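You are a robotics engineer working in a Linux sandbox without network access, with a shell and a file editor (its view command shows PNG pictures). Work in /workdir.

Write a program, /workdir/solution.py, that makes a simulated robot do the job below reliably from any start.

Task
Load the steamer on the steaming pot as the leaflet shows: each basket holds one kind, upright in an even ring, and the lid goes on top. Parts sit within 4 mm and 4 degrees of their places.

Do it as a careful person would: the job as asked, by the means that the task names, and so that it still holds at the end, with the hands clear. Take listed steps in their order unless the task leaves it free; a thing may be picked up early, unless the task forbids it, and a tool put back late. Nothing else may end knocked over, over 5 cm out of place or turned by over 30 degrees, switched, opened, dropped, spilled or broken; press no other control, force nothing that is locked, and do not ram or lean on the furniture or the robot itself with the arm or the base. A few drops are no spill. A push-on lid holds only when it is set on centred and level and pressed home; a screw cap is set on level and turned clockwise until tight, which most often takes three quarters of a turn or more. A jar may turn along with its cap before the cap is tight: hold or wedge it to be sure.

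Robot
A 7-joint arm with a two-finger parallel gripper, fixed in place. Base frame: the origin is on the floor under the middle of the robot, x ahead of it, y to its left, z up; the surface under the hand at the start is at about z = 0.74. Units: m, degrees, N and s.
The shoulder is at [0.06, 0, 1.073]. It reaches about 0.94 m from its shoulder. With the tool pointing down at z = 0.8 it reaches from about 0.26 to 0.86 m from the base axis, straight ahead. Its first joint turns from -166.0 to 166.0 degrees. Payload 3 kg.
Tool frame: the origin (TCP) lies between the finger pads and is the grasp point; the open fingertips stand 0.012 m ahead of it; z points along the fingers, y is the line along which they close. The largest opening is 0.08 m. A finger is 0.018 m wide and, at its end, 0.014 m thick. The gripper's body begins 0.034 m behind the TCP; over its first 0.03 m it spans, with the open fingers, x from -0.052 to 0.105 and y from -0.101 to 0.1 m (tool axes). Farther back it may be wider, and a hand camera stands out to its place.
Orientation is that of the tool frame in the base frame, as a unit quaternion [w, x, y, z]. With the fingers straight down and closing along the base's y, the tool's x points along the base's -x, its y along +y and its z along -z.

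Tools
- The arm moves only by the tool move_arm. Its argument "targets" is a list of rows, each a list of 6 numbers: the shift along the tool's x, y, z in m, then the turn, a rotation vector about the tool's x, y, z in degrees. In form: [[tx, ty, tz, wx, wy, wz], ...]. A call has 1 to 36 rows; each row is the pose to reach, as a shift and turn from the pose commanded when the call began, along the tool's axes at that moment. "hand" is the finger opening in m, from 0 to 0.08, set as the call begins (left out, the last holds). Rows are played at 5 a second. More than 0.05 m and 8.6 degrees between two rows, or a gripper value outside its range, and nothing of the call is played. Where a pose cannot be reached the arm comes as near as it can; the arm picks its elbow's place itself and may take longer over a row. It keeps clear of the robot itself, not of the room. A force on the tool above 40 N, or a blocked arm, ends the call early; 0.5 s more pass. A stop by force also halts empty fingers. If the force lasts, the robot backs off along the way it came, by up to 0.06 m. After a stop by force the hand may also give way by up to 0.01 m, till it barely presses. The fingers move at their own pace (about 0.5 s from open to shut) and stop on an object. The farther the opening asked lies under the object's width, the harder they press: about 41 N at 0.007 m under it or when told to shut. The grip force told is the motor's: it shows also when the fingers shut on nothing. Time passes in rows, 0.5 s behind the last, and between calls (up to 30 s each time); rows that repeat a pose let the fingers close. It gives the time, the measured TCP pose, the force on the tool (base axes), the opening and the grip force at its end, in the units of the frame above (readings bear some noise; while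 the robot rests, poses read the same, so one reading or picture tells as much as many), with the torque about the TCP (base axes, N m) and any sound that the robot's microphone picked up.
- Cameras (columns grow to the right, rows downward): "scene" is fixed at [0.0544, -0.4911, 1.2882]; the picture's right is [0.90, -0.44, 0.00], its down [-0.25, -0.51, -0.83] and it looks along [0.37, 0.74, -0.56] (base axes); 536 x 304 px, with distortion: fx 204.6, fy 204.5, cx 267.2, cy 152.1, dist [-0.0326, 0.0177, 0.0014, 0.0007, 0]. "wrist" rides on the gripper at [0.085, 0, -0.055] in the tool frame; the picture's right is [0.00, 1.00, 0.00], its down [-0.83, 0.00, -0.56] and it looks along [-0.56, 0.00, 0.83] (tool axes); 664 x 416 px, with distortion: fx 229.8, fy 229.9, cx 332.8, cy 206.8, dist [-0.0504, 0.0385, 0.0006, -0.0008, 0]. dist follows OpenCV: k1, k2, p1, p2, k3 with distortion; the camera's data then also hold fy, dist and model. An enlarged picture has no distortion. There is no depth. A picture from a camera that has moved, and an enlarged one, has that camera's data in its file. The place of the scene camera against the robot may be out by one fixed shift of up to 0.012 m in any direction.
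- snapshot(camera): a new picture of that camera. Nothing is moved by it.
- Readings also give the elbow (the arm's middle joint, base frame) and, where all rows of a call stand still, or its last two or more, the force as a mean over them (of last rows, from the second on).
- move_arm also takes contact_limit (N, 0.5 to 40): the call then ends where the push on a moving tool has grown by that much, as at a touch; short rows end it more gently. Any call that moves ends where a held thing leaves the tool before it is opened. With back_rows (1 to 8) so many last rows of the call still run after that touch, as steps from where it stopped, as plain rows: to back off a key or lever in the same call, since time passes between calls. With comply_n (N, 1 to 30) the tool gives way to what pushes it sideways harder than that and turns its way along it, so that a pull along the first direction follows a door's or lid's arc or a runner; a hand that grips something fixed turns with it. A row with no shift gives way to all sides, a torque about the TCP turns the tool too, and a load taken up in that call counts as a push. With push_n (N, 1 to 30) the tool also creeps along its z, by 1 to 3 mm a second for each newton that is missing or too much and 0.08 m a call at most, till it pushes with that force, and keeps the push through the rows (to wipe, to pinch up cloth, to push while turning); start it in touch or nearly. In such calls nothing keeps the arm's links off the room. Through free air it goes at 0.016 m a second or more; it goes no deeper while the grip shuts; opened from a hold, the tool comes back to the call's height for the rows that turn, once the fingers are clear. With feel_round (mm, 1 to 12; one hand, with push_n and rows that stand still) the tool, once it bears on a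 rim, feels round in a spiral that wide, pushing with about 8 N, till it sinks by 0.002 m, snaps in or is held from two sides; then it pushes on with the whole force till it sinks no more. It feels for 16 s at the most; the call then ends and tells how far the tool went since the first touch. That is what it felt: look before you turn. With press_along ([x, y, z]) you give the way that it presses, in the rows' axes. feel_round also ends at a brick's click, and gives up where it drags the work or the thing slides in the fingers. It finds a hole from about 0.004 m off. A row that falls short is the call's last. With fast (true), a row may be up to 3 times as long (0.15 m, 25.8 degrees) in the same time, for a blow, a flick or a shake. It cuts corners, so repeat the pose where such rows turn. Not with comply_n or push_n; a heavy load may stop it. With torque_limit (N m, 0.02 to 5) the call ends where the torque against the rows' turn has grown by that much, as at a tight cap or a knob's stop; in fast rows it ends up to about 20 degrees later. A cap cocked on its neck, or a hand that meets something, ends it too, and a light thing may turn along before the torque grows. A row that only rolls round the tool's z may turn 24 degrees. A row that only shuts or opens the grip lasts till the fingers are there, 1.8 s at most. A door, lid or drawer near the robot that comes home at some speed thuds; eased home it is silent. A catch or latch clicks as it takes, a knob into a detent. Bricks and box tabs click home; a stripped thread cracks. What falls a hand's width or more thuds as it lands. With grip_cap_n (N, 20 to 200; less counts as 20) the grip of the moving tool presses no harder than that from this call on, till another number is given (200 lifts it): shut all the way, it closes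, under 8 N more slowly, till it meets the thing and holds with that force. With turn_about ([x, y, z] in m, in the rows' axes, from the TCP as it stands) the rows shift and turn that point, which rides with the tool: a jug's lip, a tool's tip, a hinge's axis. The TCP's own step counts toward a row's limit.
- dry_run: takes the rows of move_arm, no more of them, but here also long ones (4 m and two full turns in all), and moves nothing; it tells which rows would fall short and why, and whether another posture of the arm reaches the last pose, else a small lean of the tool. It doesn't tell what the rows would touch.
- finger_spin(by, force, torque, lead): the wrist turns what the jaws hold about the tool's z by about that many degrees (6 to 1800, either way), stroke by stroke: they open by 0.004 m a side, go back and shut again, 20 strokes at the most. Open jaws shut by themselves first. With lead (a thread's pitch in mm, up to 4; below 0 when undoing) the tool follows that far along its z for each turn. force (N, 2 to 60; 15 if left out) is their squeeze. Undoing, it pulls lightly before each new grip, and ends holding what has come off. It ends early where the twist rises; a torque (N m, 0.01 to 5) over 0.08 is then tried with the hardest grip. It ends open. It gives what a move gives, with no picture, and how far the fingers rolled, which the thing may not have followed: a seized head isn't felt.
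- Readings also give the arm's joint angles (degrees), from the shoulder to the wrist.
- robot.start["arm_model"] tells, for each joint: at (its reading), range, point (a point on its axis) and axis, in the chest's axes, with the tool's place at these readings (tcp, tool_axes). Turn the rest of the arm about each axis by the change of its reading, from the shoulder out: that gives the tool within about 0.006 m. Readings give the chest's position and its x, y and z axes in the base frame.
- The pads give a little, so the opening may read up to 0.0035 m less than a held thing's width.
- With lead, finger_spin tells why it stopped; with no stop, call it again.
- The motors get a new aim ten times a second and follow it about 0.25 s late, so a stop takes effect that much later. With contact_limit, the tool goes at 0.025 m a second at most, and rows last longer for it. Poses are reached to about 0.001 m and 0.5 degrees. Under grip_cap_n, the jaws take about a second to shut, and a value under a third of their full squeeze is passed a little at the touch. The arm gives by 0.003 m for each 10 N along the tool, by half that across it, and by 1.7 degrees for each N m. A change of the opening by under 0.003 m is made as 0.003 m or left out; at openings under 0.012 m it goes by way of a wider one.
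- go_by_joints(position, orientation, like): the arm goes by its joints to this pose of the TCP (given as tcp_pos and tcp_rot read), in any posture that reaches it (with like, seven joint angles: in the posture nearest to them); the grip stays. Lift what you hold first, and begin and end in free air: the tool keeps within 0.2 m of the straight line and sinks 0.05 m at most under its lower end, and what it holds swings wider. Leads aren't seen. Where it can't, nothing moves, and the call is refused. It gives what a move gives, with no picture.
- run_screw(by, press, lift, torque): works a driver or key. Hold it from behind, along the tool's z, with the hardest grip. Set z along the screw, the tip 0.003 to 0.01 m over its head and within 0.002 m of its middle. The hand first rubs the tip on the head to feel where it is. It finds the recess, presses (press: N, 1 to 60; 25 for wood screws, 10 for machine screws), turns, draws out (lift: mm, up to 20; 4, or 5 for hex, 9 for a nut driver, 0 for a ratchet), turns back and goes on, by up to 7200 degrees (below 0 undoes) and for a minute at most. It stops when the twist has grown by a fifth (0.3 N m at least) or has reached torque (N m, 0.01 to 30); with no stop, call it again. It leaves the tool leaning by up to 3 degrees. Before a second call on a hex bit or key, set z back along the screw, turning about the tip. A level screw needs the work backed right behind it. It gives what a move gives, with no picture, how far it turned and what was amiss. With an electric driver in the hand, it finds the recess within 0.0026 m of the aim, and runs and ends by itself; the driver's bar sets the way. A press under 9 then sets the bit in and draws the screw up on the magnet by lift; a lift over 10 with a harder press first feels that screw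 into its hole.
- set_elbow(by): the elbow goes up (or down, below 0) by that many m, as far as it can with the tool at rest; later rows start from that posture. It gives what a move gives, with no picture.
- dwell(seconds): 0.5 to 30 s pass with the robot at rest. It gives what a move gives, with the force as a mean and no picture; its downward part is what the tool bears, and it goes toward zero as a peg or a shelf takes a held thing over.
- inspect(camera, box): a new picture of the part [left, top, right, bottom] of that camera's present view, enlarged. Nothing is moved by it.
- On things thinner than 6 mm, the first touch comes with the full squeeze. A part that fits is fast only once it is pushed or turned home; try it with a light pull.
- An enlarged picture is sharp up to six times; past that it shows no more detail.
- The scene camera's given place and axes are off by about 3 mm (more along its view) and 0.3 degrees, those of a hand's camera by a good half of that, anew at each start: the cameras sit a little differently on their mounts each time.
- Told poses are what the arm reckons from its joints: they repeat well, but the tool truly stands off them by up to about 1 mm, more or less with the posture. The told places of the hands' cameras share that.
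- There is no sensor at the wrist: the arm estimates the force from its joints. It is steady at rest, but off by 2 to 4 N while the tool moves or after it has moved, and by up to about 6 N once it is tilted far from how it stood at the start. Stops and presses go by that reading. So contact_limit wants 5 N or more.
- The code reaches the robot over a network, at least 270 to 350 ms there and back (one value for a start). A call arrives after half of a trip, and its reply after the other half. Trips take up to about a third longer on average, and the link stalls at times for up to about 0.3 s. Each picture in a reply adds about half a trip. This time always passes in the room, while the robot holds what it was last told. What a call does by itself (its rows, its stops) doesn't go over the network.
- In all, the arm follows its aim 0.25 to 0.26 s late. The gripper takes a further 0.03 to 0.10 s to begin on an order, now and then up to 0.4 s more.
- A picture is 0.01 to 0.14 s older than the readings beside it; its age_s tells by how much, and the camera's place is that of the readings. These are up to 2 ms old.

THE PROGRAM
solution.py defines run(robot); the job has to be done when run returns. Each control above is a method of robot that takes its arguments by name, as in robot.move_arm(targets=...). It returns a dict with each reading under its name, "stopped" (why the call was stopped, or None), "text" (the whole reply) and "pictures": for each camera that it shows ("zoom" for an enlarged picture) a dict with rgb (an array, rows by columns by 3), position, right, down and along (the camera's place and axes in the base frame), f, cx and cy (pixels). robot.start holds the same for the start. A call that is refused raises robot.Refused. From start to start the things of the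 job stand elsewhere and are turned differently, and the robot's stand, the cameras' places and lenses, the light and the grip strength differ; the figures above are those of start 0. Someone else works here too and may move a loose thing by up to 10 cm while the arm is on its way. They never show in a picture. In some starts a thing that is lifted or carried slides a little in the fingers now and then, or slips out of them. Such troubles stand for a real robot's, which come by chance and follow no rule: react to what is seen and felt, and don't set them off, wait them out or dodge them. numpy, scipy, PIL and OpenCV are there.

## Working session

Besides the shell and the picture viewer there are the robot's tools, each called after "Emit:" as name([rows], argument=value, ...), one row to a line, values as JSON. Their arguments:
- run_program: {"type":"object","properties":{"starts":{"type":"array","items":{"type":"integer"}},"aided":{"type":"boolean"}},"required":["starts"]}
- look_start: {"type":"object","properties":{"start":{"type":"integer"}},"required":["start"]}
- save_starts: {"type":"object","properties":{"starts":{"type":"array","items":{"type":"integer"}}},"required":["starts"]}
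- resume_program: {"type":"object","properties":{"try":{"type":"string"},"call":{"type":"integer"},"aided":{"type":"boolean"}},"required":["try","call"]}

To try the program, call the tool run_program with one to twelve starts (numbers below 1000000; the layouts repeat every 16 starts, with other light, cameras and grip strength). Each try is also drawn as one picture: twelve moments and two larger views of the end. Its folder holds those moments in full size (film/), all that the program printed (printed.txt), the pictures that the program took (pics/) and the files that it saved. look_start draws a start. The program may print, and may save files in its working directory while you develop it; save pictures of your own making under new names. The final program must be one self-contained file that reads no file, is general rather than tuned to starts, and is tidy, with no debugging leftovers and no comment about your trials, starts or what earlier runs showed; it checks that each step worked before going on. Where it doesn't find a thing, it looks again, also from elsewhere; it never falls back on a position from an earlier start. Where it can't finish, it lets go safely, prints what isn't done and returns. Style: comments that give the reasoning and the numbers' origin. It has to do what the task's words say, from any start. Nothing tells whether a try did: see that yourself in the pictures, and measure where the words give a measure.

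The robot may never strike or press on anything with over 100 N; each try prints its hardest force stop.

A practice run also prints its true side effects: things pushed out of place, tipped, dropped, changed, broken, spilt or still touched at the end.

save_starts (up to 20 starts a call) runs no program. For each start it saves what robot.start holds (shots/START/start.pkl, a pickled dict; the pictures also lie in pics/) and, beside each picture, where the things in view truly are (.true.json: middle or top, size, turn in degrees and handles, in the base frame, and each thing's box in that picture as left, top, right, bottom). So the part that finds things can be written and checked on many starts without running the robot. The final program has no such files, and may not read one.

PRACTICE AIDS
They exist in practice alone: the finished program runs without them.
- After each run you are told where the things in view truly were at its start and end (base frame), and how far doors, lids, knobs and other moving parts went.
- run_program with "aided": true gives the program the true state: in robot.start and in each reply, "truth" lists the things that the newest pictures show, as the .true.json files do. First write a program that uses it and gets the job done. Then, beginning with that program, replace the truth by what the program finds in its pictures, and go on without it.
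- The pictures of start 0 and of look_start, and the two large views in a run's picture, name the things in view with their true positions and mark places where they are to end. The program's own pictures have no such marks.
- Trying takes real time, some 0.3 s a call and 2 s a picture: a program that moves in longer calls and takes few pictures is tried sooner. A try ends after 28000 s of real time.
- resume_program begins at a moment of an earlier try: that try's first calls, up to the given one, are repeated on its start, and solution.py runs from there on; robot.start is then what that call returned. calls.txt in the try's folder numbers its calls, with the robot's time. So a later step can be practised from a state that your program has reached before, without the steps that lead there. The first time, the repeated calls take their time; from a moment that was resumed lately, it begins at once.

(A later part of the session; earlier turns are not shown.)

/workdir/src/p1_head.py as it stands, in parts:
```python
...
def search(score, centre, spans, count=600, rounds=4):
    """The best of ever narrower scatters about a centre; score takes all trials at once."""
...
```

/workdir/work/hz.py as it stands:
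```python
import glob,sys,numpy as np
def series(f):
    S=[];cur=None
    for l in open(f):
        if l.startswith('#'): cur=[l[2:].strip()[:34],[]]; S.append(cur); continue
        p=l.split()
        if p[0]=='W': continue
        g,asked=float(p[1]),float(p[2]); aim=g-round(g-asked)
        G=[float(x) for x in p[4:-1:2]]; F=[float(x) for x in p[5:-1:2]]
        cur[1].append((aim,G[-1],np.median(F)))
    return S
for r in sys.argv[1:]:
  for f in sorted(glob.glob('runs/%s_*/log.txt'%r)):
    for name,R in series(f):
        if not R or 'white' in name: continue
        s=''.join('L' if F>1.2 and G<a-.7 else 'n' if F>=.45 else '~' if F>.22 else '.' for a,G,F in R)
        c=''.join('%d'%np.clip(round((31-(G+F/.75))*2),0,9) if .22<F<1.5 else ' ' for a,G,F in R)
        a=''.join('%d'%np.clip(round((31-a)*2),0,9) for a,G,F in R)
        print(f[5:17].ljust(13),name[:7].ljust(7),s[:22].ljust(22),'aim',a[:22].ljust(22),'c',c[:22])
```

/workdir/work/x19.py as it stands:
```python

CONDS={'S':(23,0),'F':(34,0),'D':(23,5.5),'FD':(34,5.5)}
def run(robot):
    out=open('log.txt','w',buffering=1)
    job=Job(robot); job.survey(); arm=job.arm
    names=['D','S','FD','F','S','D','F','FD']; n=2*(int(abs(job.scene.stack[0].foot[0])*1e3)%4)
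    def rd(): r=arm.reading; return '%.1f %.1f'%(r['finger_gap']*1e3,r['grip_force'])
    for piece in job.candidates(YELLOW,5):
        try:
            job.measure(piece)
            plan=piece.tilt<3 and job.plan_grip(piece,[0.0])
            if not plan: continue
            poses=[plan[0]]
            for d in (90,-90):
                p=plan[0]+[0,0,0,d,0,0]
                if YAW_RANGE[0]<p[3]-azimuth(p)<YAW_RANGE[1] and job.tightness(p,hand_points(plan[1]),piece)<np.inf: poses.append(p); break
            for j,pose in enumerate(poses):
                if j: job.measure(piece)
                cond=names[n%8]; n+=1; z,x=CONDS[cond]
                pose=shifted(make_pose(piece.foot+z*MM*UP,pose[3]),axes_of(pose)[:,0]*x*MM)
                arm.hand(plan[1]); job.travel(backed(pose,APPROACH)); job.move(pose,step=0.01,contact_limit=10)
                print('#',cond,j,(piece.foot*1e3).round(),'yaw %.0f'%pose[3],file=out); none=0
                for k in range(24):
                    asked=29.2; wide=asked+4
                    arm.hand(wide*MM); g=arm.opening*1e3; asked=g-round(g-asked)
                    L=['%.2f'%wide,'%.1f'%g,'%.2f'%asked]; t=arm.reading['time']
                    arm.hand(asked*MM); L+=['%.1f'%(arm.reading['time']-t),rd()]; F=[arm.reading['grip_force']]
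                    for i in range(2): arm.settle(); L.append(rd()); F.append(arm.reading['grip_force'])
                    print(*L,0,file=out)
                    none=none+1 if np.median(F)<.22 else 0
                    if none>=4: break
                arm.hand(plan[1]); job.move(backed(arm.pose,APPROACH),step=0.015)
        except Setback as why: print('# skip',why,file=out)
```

```bash
cd /workdir && python3 - <<'EOF'
import re,glob,numpy as np
from collections import defaultdict
D=defaultdict(list); N=defaultdict(list)
for f in glob.glob('runs/055_*/dev.txt'):
    for l in open(f):
        m=re.search(r'(took|MISS) (white|green|yellow)\s+(\d) \[([^]]*)\].*Fs (.*?) mid',l)
        if not m or m[3]!='0' or (m[2]=='yellow' and f[14:17] in('101',)): continue
        S=[tuple(map(float,x.split('/'))) for x in m[5].split()]
        pitch=float(m[4].split()[4])
        N[m[2],pitch!=0].append(len(S))
        D[m[2],pitch!=0]+=[g+F/.7 for g,F in S if .3<F<1.4]
for k in sorted(D): print(k,len(D[k]),'contact',np.percentile(D[k],[5,25,50,75,95]).round(1),'strokes',np.bincount(N[k]))
EOF
python3 - <<'EOF'
import glob,numpy as np
for f in sorted(glob.glob('/workdir/runs/05[1246]_*/log.txt')):
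    name=''
    for l in open(f):
        if l[0]=='#': name=l[2:9]; continue
        p=l.split()
        if p[0]=='W': continue
        if max(float(x) for x in p[5:-1:2])>5: print(f[14:26],name.strip(),'|',' '.join(p[2:-1]))
EOF
```

```text
('green', False) 47 contact [36.4 36.9 37.3 37.6 38.1] strokes [ 0  0  4  7 11  1]
('green', True) 7 contact [36.6 36.7 36.7 37.1 37.2] strokes [0 0 1 4 1 1]
('white', False) 38 contact [40.5 41.  41.3 41.7 42.1] strokes [0 2 7 7 5 2]
('white', True) 17 contact [40.1 40.4 41.3 41.6 42.2] strokes [0 0 0 4 1 2]
('yellow', False) 50 contact [29.8 30.2 30.7 31.  31.4] strokes [ 0  4 12 12  2  0  0  5  1  0  0  0  0  1]
051_start101 white b | 40.67 1.0 34.7 13.4 40.8 0.7 40.8 0.5 40.8 1.1
051_start101 white b | 40.80 1.1 35.5 15.8 41.0 0.3 41.0 0.1 41.0 0.4
051_start51/ white b | 39.90 1.5 41.2 0.0 37.6 3.3 36.7 23.4 40.1 0.2
051_start51/ white b | 40.66 1.5 38.9 1.3 40.1 5.2 40.7 1.1 40.7 0.6
051_start51/ yellow | 26.97 1.1 21.8 17.7 27.1 0.5 27.1 0.7 27.1 0.2
051_start51/ yellow | 26.20 1.0 21.0 17.9 26.2 1.2 26.2 0.1 26.2 0.2
051_start53/ white b | 38.96 1.0 34.9 13.6 39.1 0.7 39.1 0.3 39.1 1.2
051_start53/ white b | 38.90 1.0 36.0 16.8 38.9 0.7 38.9 0.8 38.9 1.3
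051_start53/ white b | 40.19 1.0 36.0 13.1 35.7 13.1 35.2 12.0 40.4 0.8
051_start53/ white b | 40.30 1.0 36.0 13.2 35.4 11.6 40.5 0.6 40.5 0.3
051_start53/ white b | 40.03 1.3 34.5 9.8 40.2 1.2 40.2 0.5 40.2 1.2
051_start53/ yellow | 28.32 1.3 23.6 12.6 29.0 1.5 29.3 2.6 29.3 3.0
051_start53/ yellow | 28.90 1.0 24.4 13.0 29.4 1.3 29.5 2.5 29.5 2.7
051_start53/ yellow | 28.24 1.4 26.2 4.2 28.5 3.1 28.6 6.7 29.3 3.3
051_start95/ white b | 40.19 1.1 38.8 7.9 40.3 10.3 40.3 8.8 40.3 1.5
051_start95/ white b | 39.98 1.1 39.5 8.1 50.2 0.0 40.3 1.3 40.3 0.8
051_start95/ white b | 39.76 1.3 37.2 3.5 36.1 23.6 39.5 1.3 39.5 1.2
051_start95/ white b | 39.13 1.0 38.8 7.5 38.8 0.2 39.1 1.5 39.1 1.5
052_start101 low [75 | 25.25 1.5 25.7 0.1 24.8 8.2 25.5 0.1 25.5 0.1
052_start53/ frill [ | 28.94 1.0 26.0 16.0 29.3 0.5 29.3 0.5 29.3 0.5
052_start53/ frill [ | 27.88 1.1 24.0 14.2 28.1 0.7 28.1 0.4 28.1 0.8
052_start53/ low [75 | 28.72 1.1 25.2 15.7 29.0 0.1 29.0 0.5 29.0 0.7
052_start53/ low [75 | 28.08 1.0 25.3 17.6 28.3 0.4 28.3 0.9 28.3 0.6
052_start55/ low [58 | 28.45 1.1 27.7 5.6 29.6 0.1 29.6 0.1 29.6 0.0
052_start55/ low [71 | 28.94 1.4 26.5 14.1 28.9 7.5 29.3 0.1 29.3 0.7
052_start55/ low [71 | 28.69 1.1 25.0 11.8 28.7 0.5 28.7 0.9 28.7 0.6
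052_start55/ low [71 | 28.80 1.3 25.2 12.3 29.1 0.8 29.1 0.7 29.1 1.0
052_start55/ low [71 | 28.71 1.1 26.7 15.4 29.3 0.3 29.3 0.4 29.3 0.1
052_start95/ low [67 | 28.62 1.0 23.2 17.1 28.9 0.0 28.9 0.1 28.9 0.0
052_start95/ side [5 | 29.19 1.0 28.9 7.6 29.6 0.1 29.6 0.1 29.6 0.1
054_start101 0 [411. | 29.20 1.0 23.5 15.6 28.9 0.1 28.9 0.0 28.9 0.2
054_start60/ 0 [697. | 28.50 1.1 22.6 14.4 28.1 0.0 28.1 0.8 28.1 0.6
054_start60/ 0 [713. | 28.60 1.0 23.6 16.8 28.2 0.8 28.2 0.5 28.2 0.6
054_start91/ 1 [536. | 29.10 1.1 23.7 15.6 28.9 0.0 28.9 0.1 28.9 0.2
056_start100 D 0 [45 | 29.00 1.4 26.6 4.3 23.8 16.6 28.8 0.2
056_start100 F 1 [54 | 29.60 1.1 25.8 20.4 30.0 0.1 30.0 0.1
056_start101 S 1 [41 | 29.30 1.0 23.3 14.2 28.7 0.1 28.7 0.0
056_start60/ S 0 [75 | 29.50 1.0 29.9 1.6 23.6 13.9 29.2 0.1
056_start60/ FD 0 [6 | 29.00 1.2 23.0 13.1 28.9 0.1 28.9 0.0
056_start79/ F 0 [51 | 28.90 1.2 27.5 6.1 29.5 2.1 29.3 0.1
056_start83/ FD 1 [6 | 29.50 1.0 24.5 15.2 29.7 0.1 29.7 0.0
056_start83/ S 1 [70 | 29.00 1.3 23.5 14.1 29.0 1.1 29.3 0.7
056_start91/ FD 0 [7 | 29.00 1.2 22.7 15.2 29.3 0.0 29.3 0.3
056_start93/ FD 0 [2 | 29.60 1.0 29.3 5.3 29.8 0.2 29.8 1.0
056_start96/ D 0 [ 4 | 29.00 1.1 24.8 13.1 27.9 20.9 29.3 0.1
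056_start96/ D 0 [ 4 | 29.30 1.1 24.4 11.5 29.4 0.4 29.4 0.7
056_start96/ S 1 [ 4 | 28.70 1.1 24.6 14.7 29.1 0.6 29.1 0.5
056_start96/ S 1 [ 4 | 28.70 1.1 24.4 12.8 29.3 0.7 28.7 0.0
056_start97/ F 0 [ 5 | 29.60 1.6 25.3 11.4 27.8 16.8 29.4 17.4
056_start97/ D 0 [ 6 | 29.30 1.1 28.8 6.0 29.4 0.5 29.4 0.5
056_start97/ FD 0 [ | 29.30 1.0 28.8 5.9 29.8 0.4 29.8 0.2
056_start97/ FD 0 [ | 29.60 1.6 30.1 0.0 26.2 13.5 29.4 0.1
056_start97/ FD 0 [ | 29.30 1.7 29.8 0.1 26.6 14.5 29.4 5.3
056_start97/ FD 0 [ | 29.00 1.2 28.2 13.6 29.4 6.1 29.1 0.7
056_start97/ S 0 [ 3 | 29.30 1.0 28.5 5.4 29.8 6.1 29.4 1.4
056_start97/ S 0 [ 3 | 29.30 1.1 29.8 1.0 26.6 14.7 29.8 1.0Traceback (most recent call last):
  File "<stdin>", line 12, in <module>
    return _quantile_unchecked(
        a, q, axis, out, overwrite_input, method, keepdims, weights)
    return _ureduce(a,
                    func=_quantile_ureduce_func,
    ...<5 lines>...
                    overwrite_input=overwrite_input,
                    method=method)
    r = func(a, **kwargs)
    result = _quantile(arr,
                       quantiles=q,
    ...<2 lines>...
                       out=out,
                       weights=wgt)
    slices_having_nans = np.isnan(arr[-1, ...])
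                                  ~~~^^^^^^^^^
IndexError: index -1 is out of bounds for axis 0 with size 0
```

```bash
cd /workdir && cat > work/hz3.py <<'EOF'
import glob,numpy as np
rows=[]
for f in sorted(glob.glob('/workdir/runs/05[12]_*/log.txt')):
    name='';c=None
    for l in open(f):
        if l[0]=='#': name=l[2:7]; c=41.5 if name=='white' else 30.6; continue
        p=l.split()
        if p[0]=='W': continue
        g,asked=float(p[1]),float(p[2]); aim=g-round(g-asked)
        if abs(abs(asked-aim)-.5)<.06: c=float(p[-1]); continue
        G=np.array([float(x) for x in p[4:-1:2]]); F=np.array([float(x) for x in p[5:-1:2]])
        latch=np.median(F)>1.1 and G[-1]<aim-.8; peak=F.max()>4.5; odd=(np.abs(G-aim-.15)>.55).any() and not latch
        rows.append((asked-aim,c-aim,latch,peak,odd,name=='white',float(p[3]))); c=float(p[-1])
R=np.array(rows,float)
for w in (1,0):
  print('white' if w else 'yellow')
  for lo,hi in ((-1,.4),(.4,.9),(.9,1.4),(1.4,3)):
    s=' bite %.1f-%.1f:'%(lo,hi)
    for a,b in ((-.5,-.25),(-.25,0),(0,.25),(.25,.5)):
        m=(R[:,5]==w)&(R[:,1]>=lo)&(R[:,1]<hi)&(R[:,0]>=a)&(R[:,0]<b)
        s+=' | d%+.2f n%3d L%.2f P%.2f O%.2f'%(a,m.sum(),*(R[m,2:5].mean(0) if m.any() else (0,0,0)))
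    print(s)
print(np.unique(R[:,6],return_counts=True))
EOF
python3 work/hz3.py
```

```text
white
 bite -1.0-0.4: | d-0.50 n 32 L0.12 P0.06 O0.56 | d-0.25 n 22 L0.05 P0.00 O0.09 | d+0.00 n  9 L0.00 P0.00 O0.00 | d+0.25 n  0 L0.00 P0.00 O0.00
 bite 0.4-0.9: | d-0.50 n 23 L0.61 P0.00 O0.30 | d-0.25 n 43 L0.37 P0.02 O0.19 | d+0.00 n 53 L0.00 P0.00 O0.06 | d+0.25 n 16 L0.00 P0.00 O0.12
 bite 0.9-1.4: | d-0.50 n 32 L0.75 P0.03 O0.12 | d-0.25 n 37 L0.54 P0.11 O0.16 | d+0.00 n 33 L0.15 P0.00 O0.00 | d+0.25 n 28 L0.04 P0.00 O0.00
 bite 1.4-3.0: | d-0.50 n 16 L0.50 P0.12 O0.44 | d-0.25 n 38 L0.61 P0.08 O0.11 | d+0.00 n 64 L0.22 P0.00 O0.06 | d+0.25 n 47 L0.02 P0.00 O0.04
yellow
 bite -1.0-0.4: | d-0.50 n 37 L0.05 P0.00 O0.03 | d-0.25 n 34 L0.00 P0.00 O0.00 | d+0.00 n  6 L0.00 P0.00 O0.00 | d+0.25 n  0 L0.00 P0.00 O0.00
 bite 0.4-0.9: | d-0.50 n 48 L0.29 P0.04 O0.15 | d-0.25 n 65 L0.08 P0.00 O0.03 | d+0.00 n 56 L0.02 P0.00 O0.00 | d+0.25 n 22 L0.00 P0.00 O0.00
 bite 0.9-1.4: | d-0.50 n 45 L0.51 P0.04 O0.27 | d-0.25 n 98 L0.35 P0.06 O0.12 | d+0.00 n 81 L0.02 P0.00 O0.02 | d+0.25 n 48 L0.02 P0.00 O0.06
 bite 1.4-3.0: | d-0.50 n  1 L0.00 P1.00 O1.00 | d-0.25 n 24 L0.50 P0.04 O0.17 | d+0.00 n 59 L0.12 P0.03 O0.08 | d+0.25 n 78 L0.03 P0.00 O0.14
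(array([1. , 1.1, 1.2, 1.3, 1.4, 1.5, 1.6, 1.7, 1.8, 1.9, 2. , 2.1, 2.3,
       2.6, 3. , 3.3, 4.2, 5.2, 5.4, 5.6, 5.8, 5.9, 6. ]), array([129, 175, 183, 161,  90, 179, 107,  36,  14,  15,  36,   5,   1,
         2,   1,   1,   1,   1,   1,   1,  29,  24,   3]))
```

```bash
cd /workdir && python3 - <<'EOF'
s=open('work/x19.py').read()
s=s.replace("CONDS={'S':(23,0),'F':(34,0),'D':(23,5.5),'FD':(34,5.5)}","CONDS={'a':(.3,29.1),'b':(.43,29.1),'c':(.43,28.3)}")
s=s.replace("names=['D','S','FD','F','S','D','F','FD']; n=2*(int(abs(job.scene.stack[0].foot[0])*1e3)%4)","names='abcba'; n=int(abs(job.scene.stack[0].foot[0])*1e3)%5")
s=s.replace("cond=names[n%8]; n+=1; z,x=CONDS[cond]","cond=names[n%5]; n+=1; z,x=23,0; d,goal=CONDS[cond]")
s=s.replace("asked=29.2; wide","asked=goal; wide").replace("asked=g-round(g-asked)\n","asked=g-round(g-asked)+d\n").replace("range(24)","range(18)")
open('work/x20.py','w').write(s)
EOF
cat src/p*.py work/x20.py > solution.py; python3 -m py_compile solution.py; rm -rf __pycache__
```

```text
(no output)
```

Emit:
run_program(starts=[101,51,91,60,83])

```text
start 101: the program ran to its end; ended at 572 s after 383 calls; force stops 0; side effects: none; picture: runs/057_start101/film.png
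truly, at the start (base frame, m): steaming pot middle [0.351, 0.384, 0.77], turned -48.0 degrees; bamboo basket middle [0.246, 0.588, 0.768], turned -46.0 degrees; white bun middle [0.693, 0.331, 0.756], turned 91.0 degrees; white bun middle [0.656, 0.175, 0.766], turned 163.0 degrees; white bun middle [0.606, 0.226, 0.766], turned 119.0 degrees; white bun middle [0.268, 0.218, 0.756], turned -159.0 degrees; bamboo basket middle [0.133, 0.809, 0.768], turned 26.0 degrees; round green dumpling middle [0.364, 0.206, 0.764], turned -64.0 degrees; round green dumpling middle [0.193, 0.32, 0.754], turned 27.0 degrees; round green dumpling middle [0.472, 0.097, 0.764], turned 18.0 degrees; round green dumpling middle [0.482, 0.264, 0.764], turned -140.0 degrees; bamboo basket middle [0.127, 0.445, 0.768], turned 41.0 degrees; open yellow dumpling middle [0.592, 0.319, 0.765], turned -173.0 degrees; open yellow dumpling middle [0.758, 0.17, 0.755], turned 115.0 degrees; open yellow dumpling middle [0.473, 0.376, 0.755], turned -130.0 degrees; open yellow dumpling middle [0.411, 0.038, 0.755], turned -158.0 degrees
truly, at the end (base frame, m): steaming pot middle [0.351, 0.384, 0.77], turned -48.0 degrees; bamboo basket middle [0.246, 0.588, 0.768], turned -46.0 degrees; white bun middle [0.693, 0.331, 0.756], turned 91.0 degrees; white bun middle [0.656, 0.175, 0.766], turned 163.0 degrees; white bun middle [0.606, 0.226, 0.766], turned 119.0 degrees; white bun middle [0.268, 0.218, 0.756], turned -159.0 degrees; bamboo basket middle [0.133, 0.809, 0.768], turned 26.0 degrees; round green dumpling middle [0.364, 0.206, 0.764], turned -64.0 degrees; round green dumpling middle [0.193, 0.32, 0.754], turned 27.0 degrees; round green dumpling middle [0.472, 0.097, 0.764],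 turned 18.0 degrees; round green dumpling middle [0.482, 0.264, 0.764], turned -140.0 degrees; bamboo basket middle [0.127, 0.445, 0.768], turned 41.0 degrees; open yellow dumpling middle [0.538, 0.248, 0.765], turned -168.0 degrees; open yellow dumpling middle [0.759, 0.171, 0.755], turned 110.0 degrees; open yellow dumpling middle [0.473, 0.376, 0.755], turned -130.0 degrees; open yellow dumpling middle [0.411, 0.039, 0.755], turned -149.0 degrees

start 51: the program ran to its end; ended at 1112 s after 751 calls; force stops 0; side effects: none; picture: runs/057_start51/film.png
truly, at the start (base frame, m): steaming pot middle [0.432, 0.476, 0.77], turned -45.0 degrees; bamboo basket middle [0.33, 0.65, 0.768], turned -43.0 degrees; white bun middle [0.596, 0.404, 0.766], turned -51.0 degrees; white bun middle [0.618, 0.198, 0.766], turned 75.0 degrees; white bun middle [0.707, 0.164, 0.761], turned -65.0 degrees; white bun middle [0.701, 0.08, 0.756], turned -48.0 degrees; bamboo basket middle [0.225, 0.848, 0.768], turned 102.0 degrees; round green dumpling middle [0.843, 0.226, 0.754], turned -165.0 degrees; round green dumpling middle [0.503, 0.346, 0.764], turned -89.0 degrees; round green dumpling middle [0.433, 0.274, 0.764], turned -79.0 degrees; round green dumpling middle [0.765, 0.459, 0.754], turned -162.0 degrees; bamboo basket middle [0.187, 0.518, 0.768], turned 36.0 degrees; open yellow dumpling middle [0.687, 0.324, 0.765], turned -103.0 degrees; open yellow dumpling middle [0.704, 0.261, 0.765], turned 2.0 degrees; open yellow dumpling middle [0.632, 0.029, 0.755], turned 153.0 degrees; open yellow dumpling middle [0.471, 0.123, 0.755], turned -61.0 degrees
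truly, at the end (base frame, m): steaming pot middle [0.432, 0.476, 0.77], turned -45.0 degrees; bamboo basket middle [0.33, 0.65, 0.768], turned -43.0 degrees; white bun middle [0.596, 0.404, 0.766], turned -51.0 degrees; white bun middle [0.618, 0.198, 0.766], turned 75.0 degrees; white bun middle [0.708, 0.163, 0.761], turned -62.0 degrees; white bun middle [0.701, 0.08, 0.756], turned -48.0 degrees; bamboo basket middle [0.225, 0.848, 0.768], turned 102.0 degrees; round green dumpling middle [0.843, 0.226, 0.754], turned -165.0 degrees; round green dumpling middle [0.503, 0.346, 0.764], turned -89.0 degrees; round green dumpling middle [0.433, 0.274, 0.764], turned -79.0 degrees; round green dumpling middle [0.765, 0.459, 0.754], turned -162.0 degrees; bamboo basket middle [0.187, 0.518, 0.768], turned 36.0 degrees; open yellow dumpling middle [0.686, 0.323, 0.765], turned -99.0 degrees; open yellow dumpling middle [0.704, 0.26, 0.765], turned -5.0 degrees; open yellow dumpling middle [0.632, 0.029, 0.755], turned 155.0 degrees; open yellow dumpling middle [0.471, 0.123, 0.755], turned -58.0 degrees

start 91: the program ran to its end; ended at 1133 s after 782 calls; force stops 0; side effects: none; picture: runs/057_start91/film.png
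truly, at the start (base frame, m): steaming pot middle [0.465, 0.346, 0.77], turned -42.0 degrees; bamboo basket middle [0.369, 0.533, 0.768], turned -47.0 degrees; white bun middle [0.787, 0.053, 0.756], turned -165.0 degrees; white bun middle [0.687, 0.116, 0.766], turned -88.0 degrees; white bun middle [0.568, 0.13, 0.766], turned -9.0 degrees; white bun middle [0.655, 0.038, 0.766], turned -8.0 degrees; bamboo basket middle [0.29, 0.743, 0.768], turned 69.0 degrees; round green dumpling middle [0.823, 0.315, 0.754], turned -84.0 degrees; round green dumpling middle [0.343, 0.235, 0.754], turned 103.0 degrees; round green dumpling middle [0.81, 0.126, 0.759], turned 179.0 degrees; round green dumpling middle [0.679, 0.253, 0.764], turned 145.0 degrees; bamboo basket middle [0.231, 0.414, 0.768], turned 42.0 degrees; open yellow dumpling middle [0.75, 0.299, 0.755], turned -56.0 degrees; open yellow dumpling middle [0.708, -0.051, 0.755], turned 179.0 degrees; open yellow dumpling middle [0.396, 0.182, 0.755], turned 5.0 degrees; open yellow dumpling middle [0.536, -0.006, 0.755], turned 131.0 degrees
truly, at the end (base frame, m): steaming pot middle [0.465, 0.346, 0.77], turned -42.0 degrees; bamboo basket middle [0.369, 0.533, 0.768], turned -47.0 degrees; white bun middle [0.787, 0.053, 0.756], turned -165.0 degrees; white bun middle [0.687, 0.116, 0.766], turned -88.0 degrees; white bun middle [0.568, 0.13, 0.766], turned -9.0 degrees; white bun middle [0.655, 0.038, 0.766], turned -8.0 degrees; bamboo basket middle [0.29, 0.743, 0.768], turned 69.0 degrees; round green dumpling middle [0.823, 0.315, 0.754], turned -84.0 degrees; round green dumpling middle [0.343, 0.235, 0.754], turned 103.0 degrees; round green dumpling middle [0.811, 0.126, 0.759], turned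 180.0 degrees; round green dumpling middle [0.664, 0.205, 0.764], turned 143.0 degrees; bamboo basket middle [0.231, 0.414, 0.768], turned 42.0 degrees; open yellow dumpling middle [0.75, 0.3, 0.755], turned -58.0 degrees; open yellow dumpling middle [0.708, -0.05, 0.755], turned -175.0 degrees; open yellow dumpling middle [0.396, 0.182, 0.755], turned 0.0 degrees; open yellow dumpling middle [0.536, -0.007, 0.755], turned 121.0 degrees

start 60: the program ran to its end; ended at 984 s after 698 calls; force stops 0; side effects: none; picture: runs/057_start60/film.png
truly, at the start (base frame, m): steaming pot middle [0.439, 0.474, 0.77], turned -41.0 degrees; bamboo basket middle [0.338, 0.641, 0.768], turned -40.0 degrees; white bun middle [0.468, 0.135, 0.756], turned 29.0 degrees; white bun middle [0.549, 0.395, 0.766], turned 16.0 degrees; white bun middle [0.623, 0.08, 0.761], turned -118.0 degrees; white bun middle [0.76, 0.452, 0.756], turned -7.0 degrees; bamboo basket middle [0.235, 0.838, 0.768], turned 47.0 degrees; round green dumpling middle [0.631, 0.199, 0.764], turned -91.0 degrees; round green dumpling middle [0.53, 0.105, 0.759], turned 133.0 degrees; round green dumpling middle [0.478, 0.308, 0.764], turned 151.0 degrees; round green dumpling middle [0.36, 0.24, 0.754], turned 142.0 degrees; bamboo basket middle [0.194, 0.513, 0.768], turned 35.0 degrees; open yellow dumpling middle [0.759, 0.279, 0.765], turned -67.0 degrees; open yellow dumpling middle [0.439, 0.264, 0.765], turned 36.0 degrees; open yellow dumpling middle [0.713, 0.109, 0.755], turned 41.0 degrees; open yellow dumpling middle [0.663, 0.375, 0.765], turned -138.0 degrees
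truly, at the end (base frame, m): steaming pot middle [0.439, 0.474, 0.77], turned -41.0 degrees; bamboo basket middle [0.338, 0.641, 0.768], turned -40.0 degrees; white bun middle [0.468, 0.135, 0.756], turned 29.0 degrees; white bun middle [0.549, 0.395, 0.766], turned 16.0 degrees; white bun middle [0.625, 0.078, 0.76], turned -121.0 degrees; white bun middle [0.76, 0.452, 0.756], turned -7.0 degrees; bamboo basket middle [0.235, 0.838, 0.768], turned 47.0 degrees; round green dumpling middle [0.631, 0.199, 0.764], turned -91.0 degrees; round green dumpling middle [0.53, 0.105, 0.759], turned 133.0 degrees; round green dumpling middle [0.478, 0.308, 0.764], turned 151.0 degrees; round green dumpling middle [0.36, 0.24, 0.754], turned 142.0 degrees; bamboo basket middle [0.194, 0.513, 0.768], turned 35.0 degrees; open yellow dumpling middle [0.76, 0.279, 0.765], turned -77.0 degrees; open yellow dumpling middle [0.439, 0.264, 0.765], turned 29.0 degrees; open yellow dumpling middle [0.714, 0.11, 0.755], turned 36.0 degrees; open yellow dumpling middle [0.665, 0.375, 0.765], turned -149.0 degrees

start 83: the program ran to its end; ended at 1051 s after 734 calls; force stops 0; side effects: none; picture: runs/057_start83/film.png
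truly, at the start (base frame, m): steaming pot middle [0.432, 0.476, 0.77], turned -45.0 degrees; bamboo basket middle [0.33, 0.65, 0.768], turned -43.0 degrees; white bun middle [0.596, 0.404, 0.766], turned -51.0 degrees; white bun middle [0.618, 0.198, 0.766], turned 75.0 degrees; white bun middle [0.707, 0.164, 0.761], turned -65.0 degrees; white bun middle [0.701, 0.08, 0.756], turned -48.0 degrees; bamboo basket middle [0.224, 0.848, 0.768], turned 102.0 degrees; round green dumpling middle [0.843, 0.227, 0.754], turned -165.0 degrees; round green dumpling middle [0.503, 0.347, 0.764], turned -89.0 degrees; round green dumpling middle [0.433, 0.274, 0.764], turned -79.0 degrees; round green dumpling middle [0.765, 0.46, 0.754], turned -162.0 degrees; bamboo basket middle [0.187, 0.518, 0.768], turned 36.0 degrees; open yellow dumpling middle [0.687, 0.324, 0.765], turned -103.0 degrees; open yellow dumpling middle [0.703, 0.261, 0.765], turned 2.0 degrees; open yellow dumpling middle [0.632, 0.029, 0.755], turned 153.0 degrees; open yellow dumpling middle [0.471, 0.123, 0.755], turned -61.0 degrees
truly, at the end (base frame, m): steaming pot middle [0.432, 0.476, 0.77], turned -45.0 degrees; bamboo basket middle [0.33, 0.65, 0.768], turned -43.0 degrees; white bun middle [0.596, 0.404, 0.766], turned -51.0 degrees; white bun middle [0.618, 0.198, 0.766], turned 75.0 degrees; white bun middle [0.707, 0.164, 0.761], turned -63.0 degrees; white bun middle [0.701, 0.08, 0.756], turned -48.0 degrees; bamboo basket middle [0.224, 0.848, 0.768], turned 102.0 degrees; round green dumpling middle [0.843, 0.227, 0.754], turned -165.0 degrees; round green dumpling middle [0.503, 0.347, 0.764], turned -89.0 degrees; round green dumpling middle [0.433, 0.274, 0.764], turned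 -79.0 degrees; round green dumpling middle [0.765, 0.46, 0.754], turned -162.0 degrees; bamboo basket middle [0.187, 0.518, 0.768], turned 36.0 degrees; open yellow dumpling middle [0.686, 0.324, 0.765], turned -105.0 degrees; open yellow dumpling middle [0.704, 0.262, 0.765], turned 11.0 degrees; open yellow dumpling middle [0.632, 0.029, 0.755], turned 153.0 degrees; open yellow dumpling middle [0.471, 0.124, 0.755], turned -70.0 degrees
```

```bash
cd /workdir && python3 work/hz.py 057 | head -80; cat work/x20.py
```

```text
057_start101  b 0 [41 nLnn~nnnnn.n.n....     aim 344333443444454444     c 1 10200001 0 1    
057_start101  c 1 [41 nLnnnnnnnnnnnnLnnL     aim 655665665665565556     c   2 21  1 1211 22 
057_start101  b 0 [75 nnLLLL.nnnn.L..LnL     aim 434444344433533535     c        1211     1 
057_start101  a 1 [75 ~.nnn~~~nnnnnnnnnn     aim 335444335444333544     c 2 1123223221211221
057_start51/  b 0 [68 ~nLnn.Ln....           aim 334434444333           c 21  0  1    
057_start51/  c 1 [68 Lnnnnnnnnnnnnnnnnn     aim 556566565566556656     c  1         222 22 
057_start51/  b 0 [70 nLnnnnLnnnnnLLLLnn     aim 434334444334444444     c 0 1101 11001    11
057_start51/  a 1 [70 nnnnnnnnnnnnnnnnnn     aim 344433444334434344     c 11110112110 0     
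057_start51/  a 0 [70 nnnnn~nnnnnn~n~nn~     aim 344333443443344344     c 0111110001 1212 12
057_start51/  b 0 [47 nnLnLLnnnnLnnnLnnn     aim 344433433444334433     c 00 0  1100 000 110
057_start51/  c 1 [47 nnnnnnnnnnnnnnnnnn     aim 565565565565565565     c 1 111 0 11 10111 2
057_start51/  b 0 [63 nnnnnLnnnnnLnnnnLL     aim 443344433443433443     c 10111 01111 1101  
057_start51/  a 1 [63 nnnnnnnnnnnnnnnnnn     aim 433443344434443344     c 200101100002001112
057_start60/  b 0 [75 nnnnn~nnnnnnnnnnLn     aim 433443344334433434     c 000 221 00110001 1
057_start60/  a 1 [76 n~nnnnnnn.nn~n~.nn     aim 334435443354443334     c 120111121 22322 11
057_start60/  a 0 [43 nnnnnnnnnnnnnnnnn~     aim 433344335443354443     c 101112112221102222
057_start60/  b 1 [44 n~~n~nnL~nn.L~n.nn     aim 334443353334533344     c 1132311 210  21 11
057_start60/  c 0 [66 nnnnnnnnnnnnnnnnnn     aim 656565556565565665     c        0 2 2223323
057_start60/  b 1 [66 .L~nL~L~nn~n.nn~n~     aim 453353533334443333     c   21 2 21122 22211
057_start60/  a 0 [71 nnnnnnn~nnnnnnnnnn     aim 443344334433443344     c 110000110000000001
057_start60/  a 1 [71 nnnnnnnnn~nnnnnnnn     aim 334433433344334433     c 10 100001100100010
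057_start83/  b 0 [68 LnnnnnnnnLnn....       aim 4444444444443333       c           20    
057_start83/  c 1 [68 nnLnnn....             aim 5565566666             c 22 224    
057_start83/  b 0 [70 nnnLLLn....            aim 43433343333            c 00    2    
057_start83/  a 1 [70 nnnnn.nnnnnn.~~nn~     aim 333443333443333443     c 11121 120122 22212
057_start83/  a 0 [70 nn.nn~~nnnnnnn..nn     aim 333443333444333344     c 12 11221111211  22
057_start83/  b 1 [70 ....                   aim 3333                   c     
057_start83/  c 0 [47 nnnnnnnnnnnnLLLLLL     aim 555655556556555555     c        33233      
057_start83/  b 1 [47 LLLnnnLLnnn~~nnnn.     aim 333334334343333443     c    010   00221112 
057_start83/  a 0 [63 nnnnnnnnnnnnnnnnnn     aim 334334334334434434     c 00 00001 00001101 
057_start83/  a 1 [63 nnnnnnnnnnnnnnnnnn     aim 334334434434334334     c 10 10101000000 00 
057_start91/  a 0 [46 nnnnnnnnnnnnnnnnnn     aim 344334433443344334     c 1 011 111101120101
057_start91/  a 1 [46 nnnnnn~nn.nnn~nn~~     aim 433344443334444333     c 120132321 02222122
057_start91/  b 0 [75 ~nnn~~nnnnnnnnnnnn     aim 344433344344334443     c 222222011010101001
057_start91/  c 1 [74 nnnnnnnnnnnnnnnnnn     aim 665665665665665665     c  11 22222  2 22211
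057_start91/  b 0 [39 nnn~n.LnnLnnnnn~nn     aim 443333433434343334     c 12121  01    02211
057_start91/  a 0 [53 nn.nnnnnnnnnnnnnnn     aim 433443344334433443     c  1 10111121101120 
057_start91/  a 1 [53 ~nn~nn~nnnn.nn~nnn     aim 344433334443333444     c 21222221222 112221
057_start91/  b 0 [70 n~.L~L.L~~nnnn~n~n     aim 333434343344433334     c 22  2   2232222123
057_start91/  c 1 [70 nnnnnnnnnnnnnLnLnn     aim 665665666666566555     c  21 22     21   22

CONDS={'a':(.3,29.1),'b':(.43,29.1),'c':(.43,28.3)}
def run(robot):
    out=open('log.txt','w',buffering=1)
    job=Job(robot); job.survey(); arm=job.arm
    names='abcba'; n=int(abs(job.scene.stack[0].foot[0])*1e3)%5
    def rd(): r=arm.reading; return '%.1f %.1f'%(r['finger_gap']*1e3,r['grip_force'])
    for piece in job.candidates(YELLOW,5):
        try:
            job.measure(piece)
            plan=piece.tilt<3 and job.plan_grip(piece,[0.0])
            if not plan: continue
            poses=[plan[0]]
            for d in (90,-90):
                p=plan[0]+[0,0,0,d,0,0]
                if YAW_RANGE[0]<p[3]-azimuth(p)<YAW_RANGE[1] and job.tightness(p,hand_points(plan[1]),piece)<np.inf: poses.append(p); break
            for j,pose in enumerate(poses):
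                if j: job.measure(piece)
                cond=names[n%5]; n+=1; z,x=23,0; d,goal=CONDS[cond]
                pose=shifted(make_pose(piece.foot+z*MM*UP,pose[3]),axes_of(pose)[:,0]*x*MM)
                arm.hand(plan[1]); job.travel(backed(pose,APPROACH)); job.move(pose,step=0.01,contact_limit=10)
                print('#',cond,j,(piece.foot*1e3).round(),'yaw %.0f'%pose[3],file=out); none=0
                for k in range(18):
                    asked=goal; wide=asked+4
                    arm.hand(wide*MM); g=arm.opening*1e3; asked=g-round(g-asked)+d
                    L=['%.2f'%wide,'%.1f'%g,'%.2f'%asked]; t=arm.reading['time']
                    arm.hand(asked*MM); L+=['%.1f'%(arm.reading['time']-t),rd()]; F=[arm.reading['grip_force']]
                    for i in range(2): arm.settle(); L.append(rd()); F.append(arm.reading['grip_force'])
                    print(*L,0,file=out)
                    none=none+1 if np.median(F)<.22 else 0
                    if none>=4: break
                arm.hand(plan[1]); job.move(backed(arm.pose,APPROACH),step=0.015)
        except Setback as why: print('# skip',why,file=out)
```

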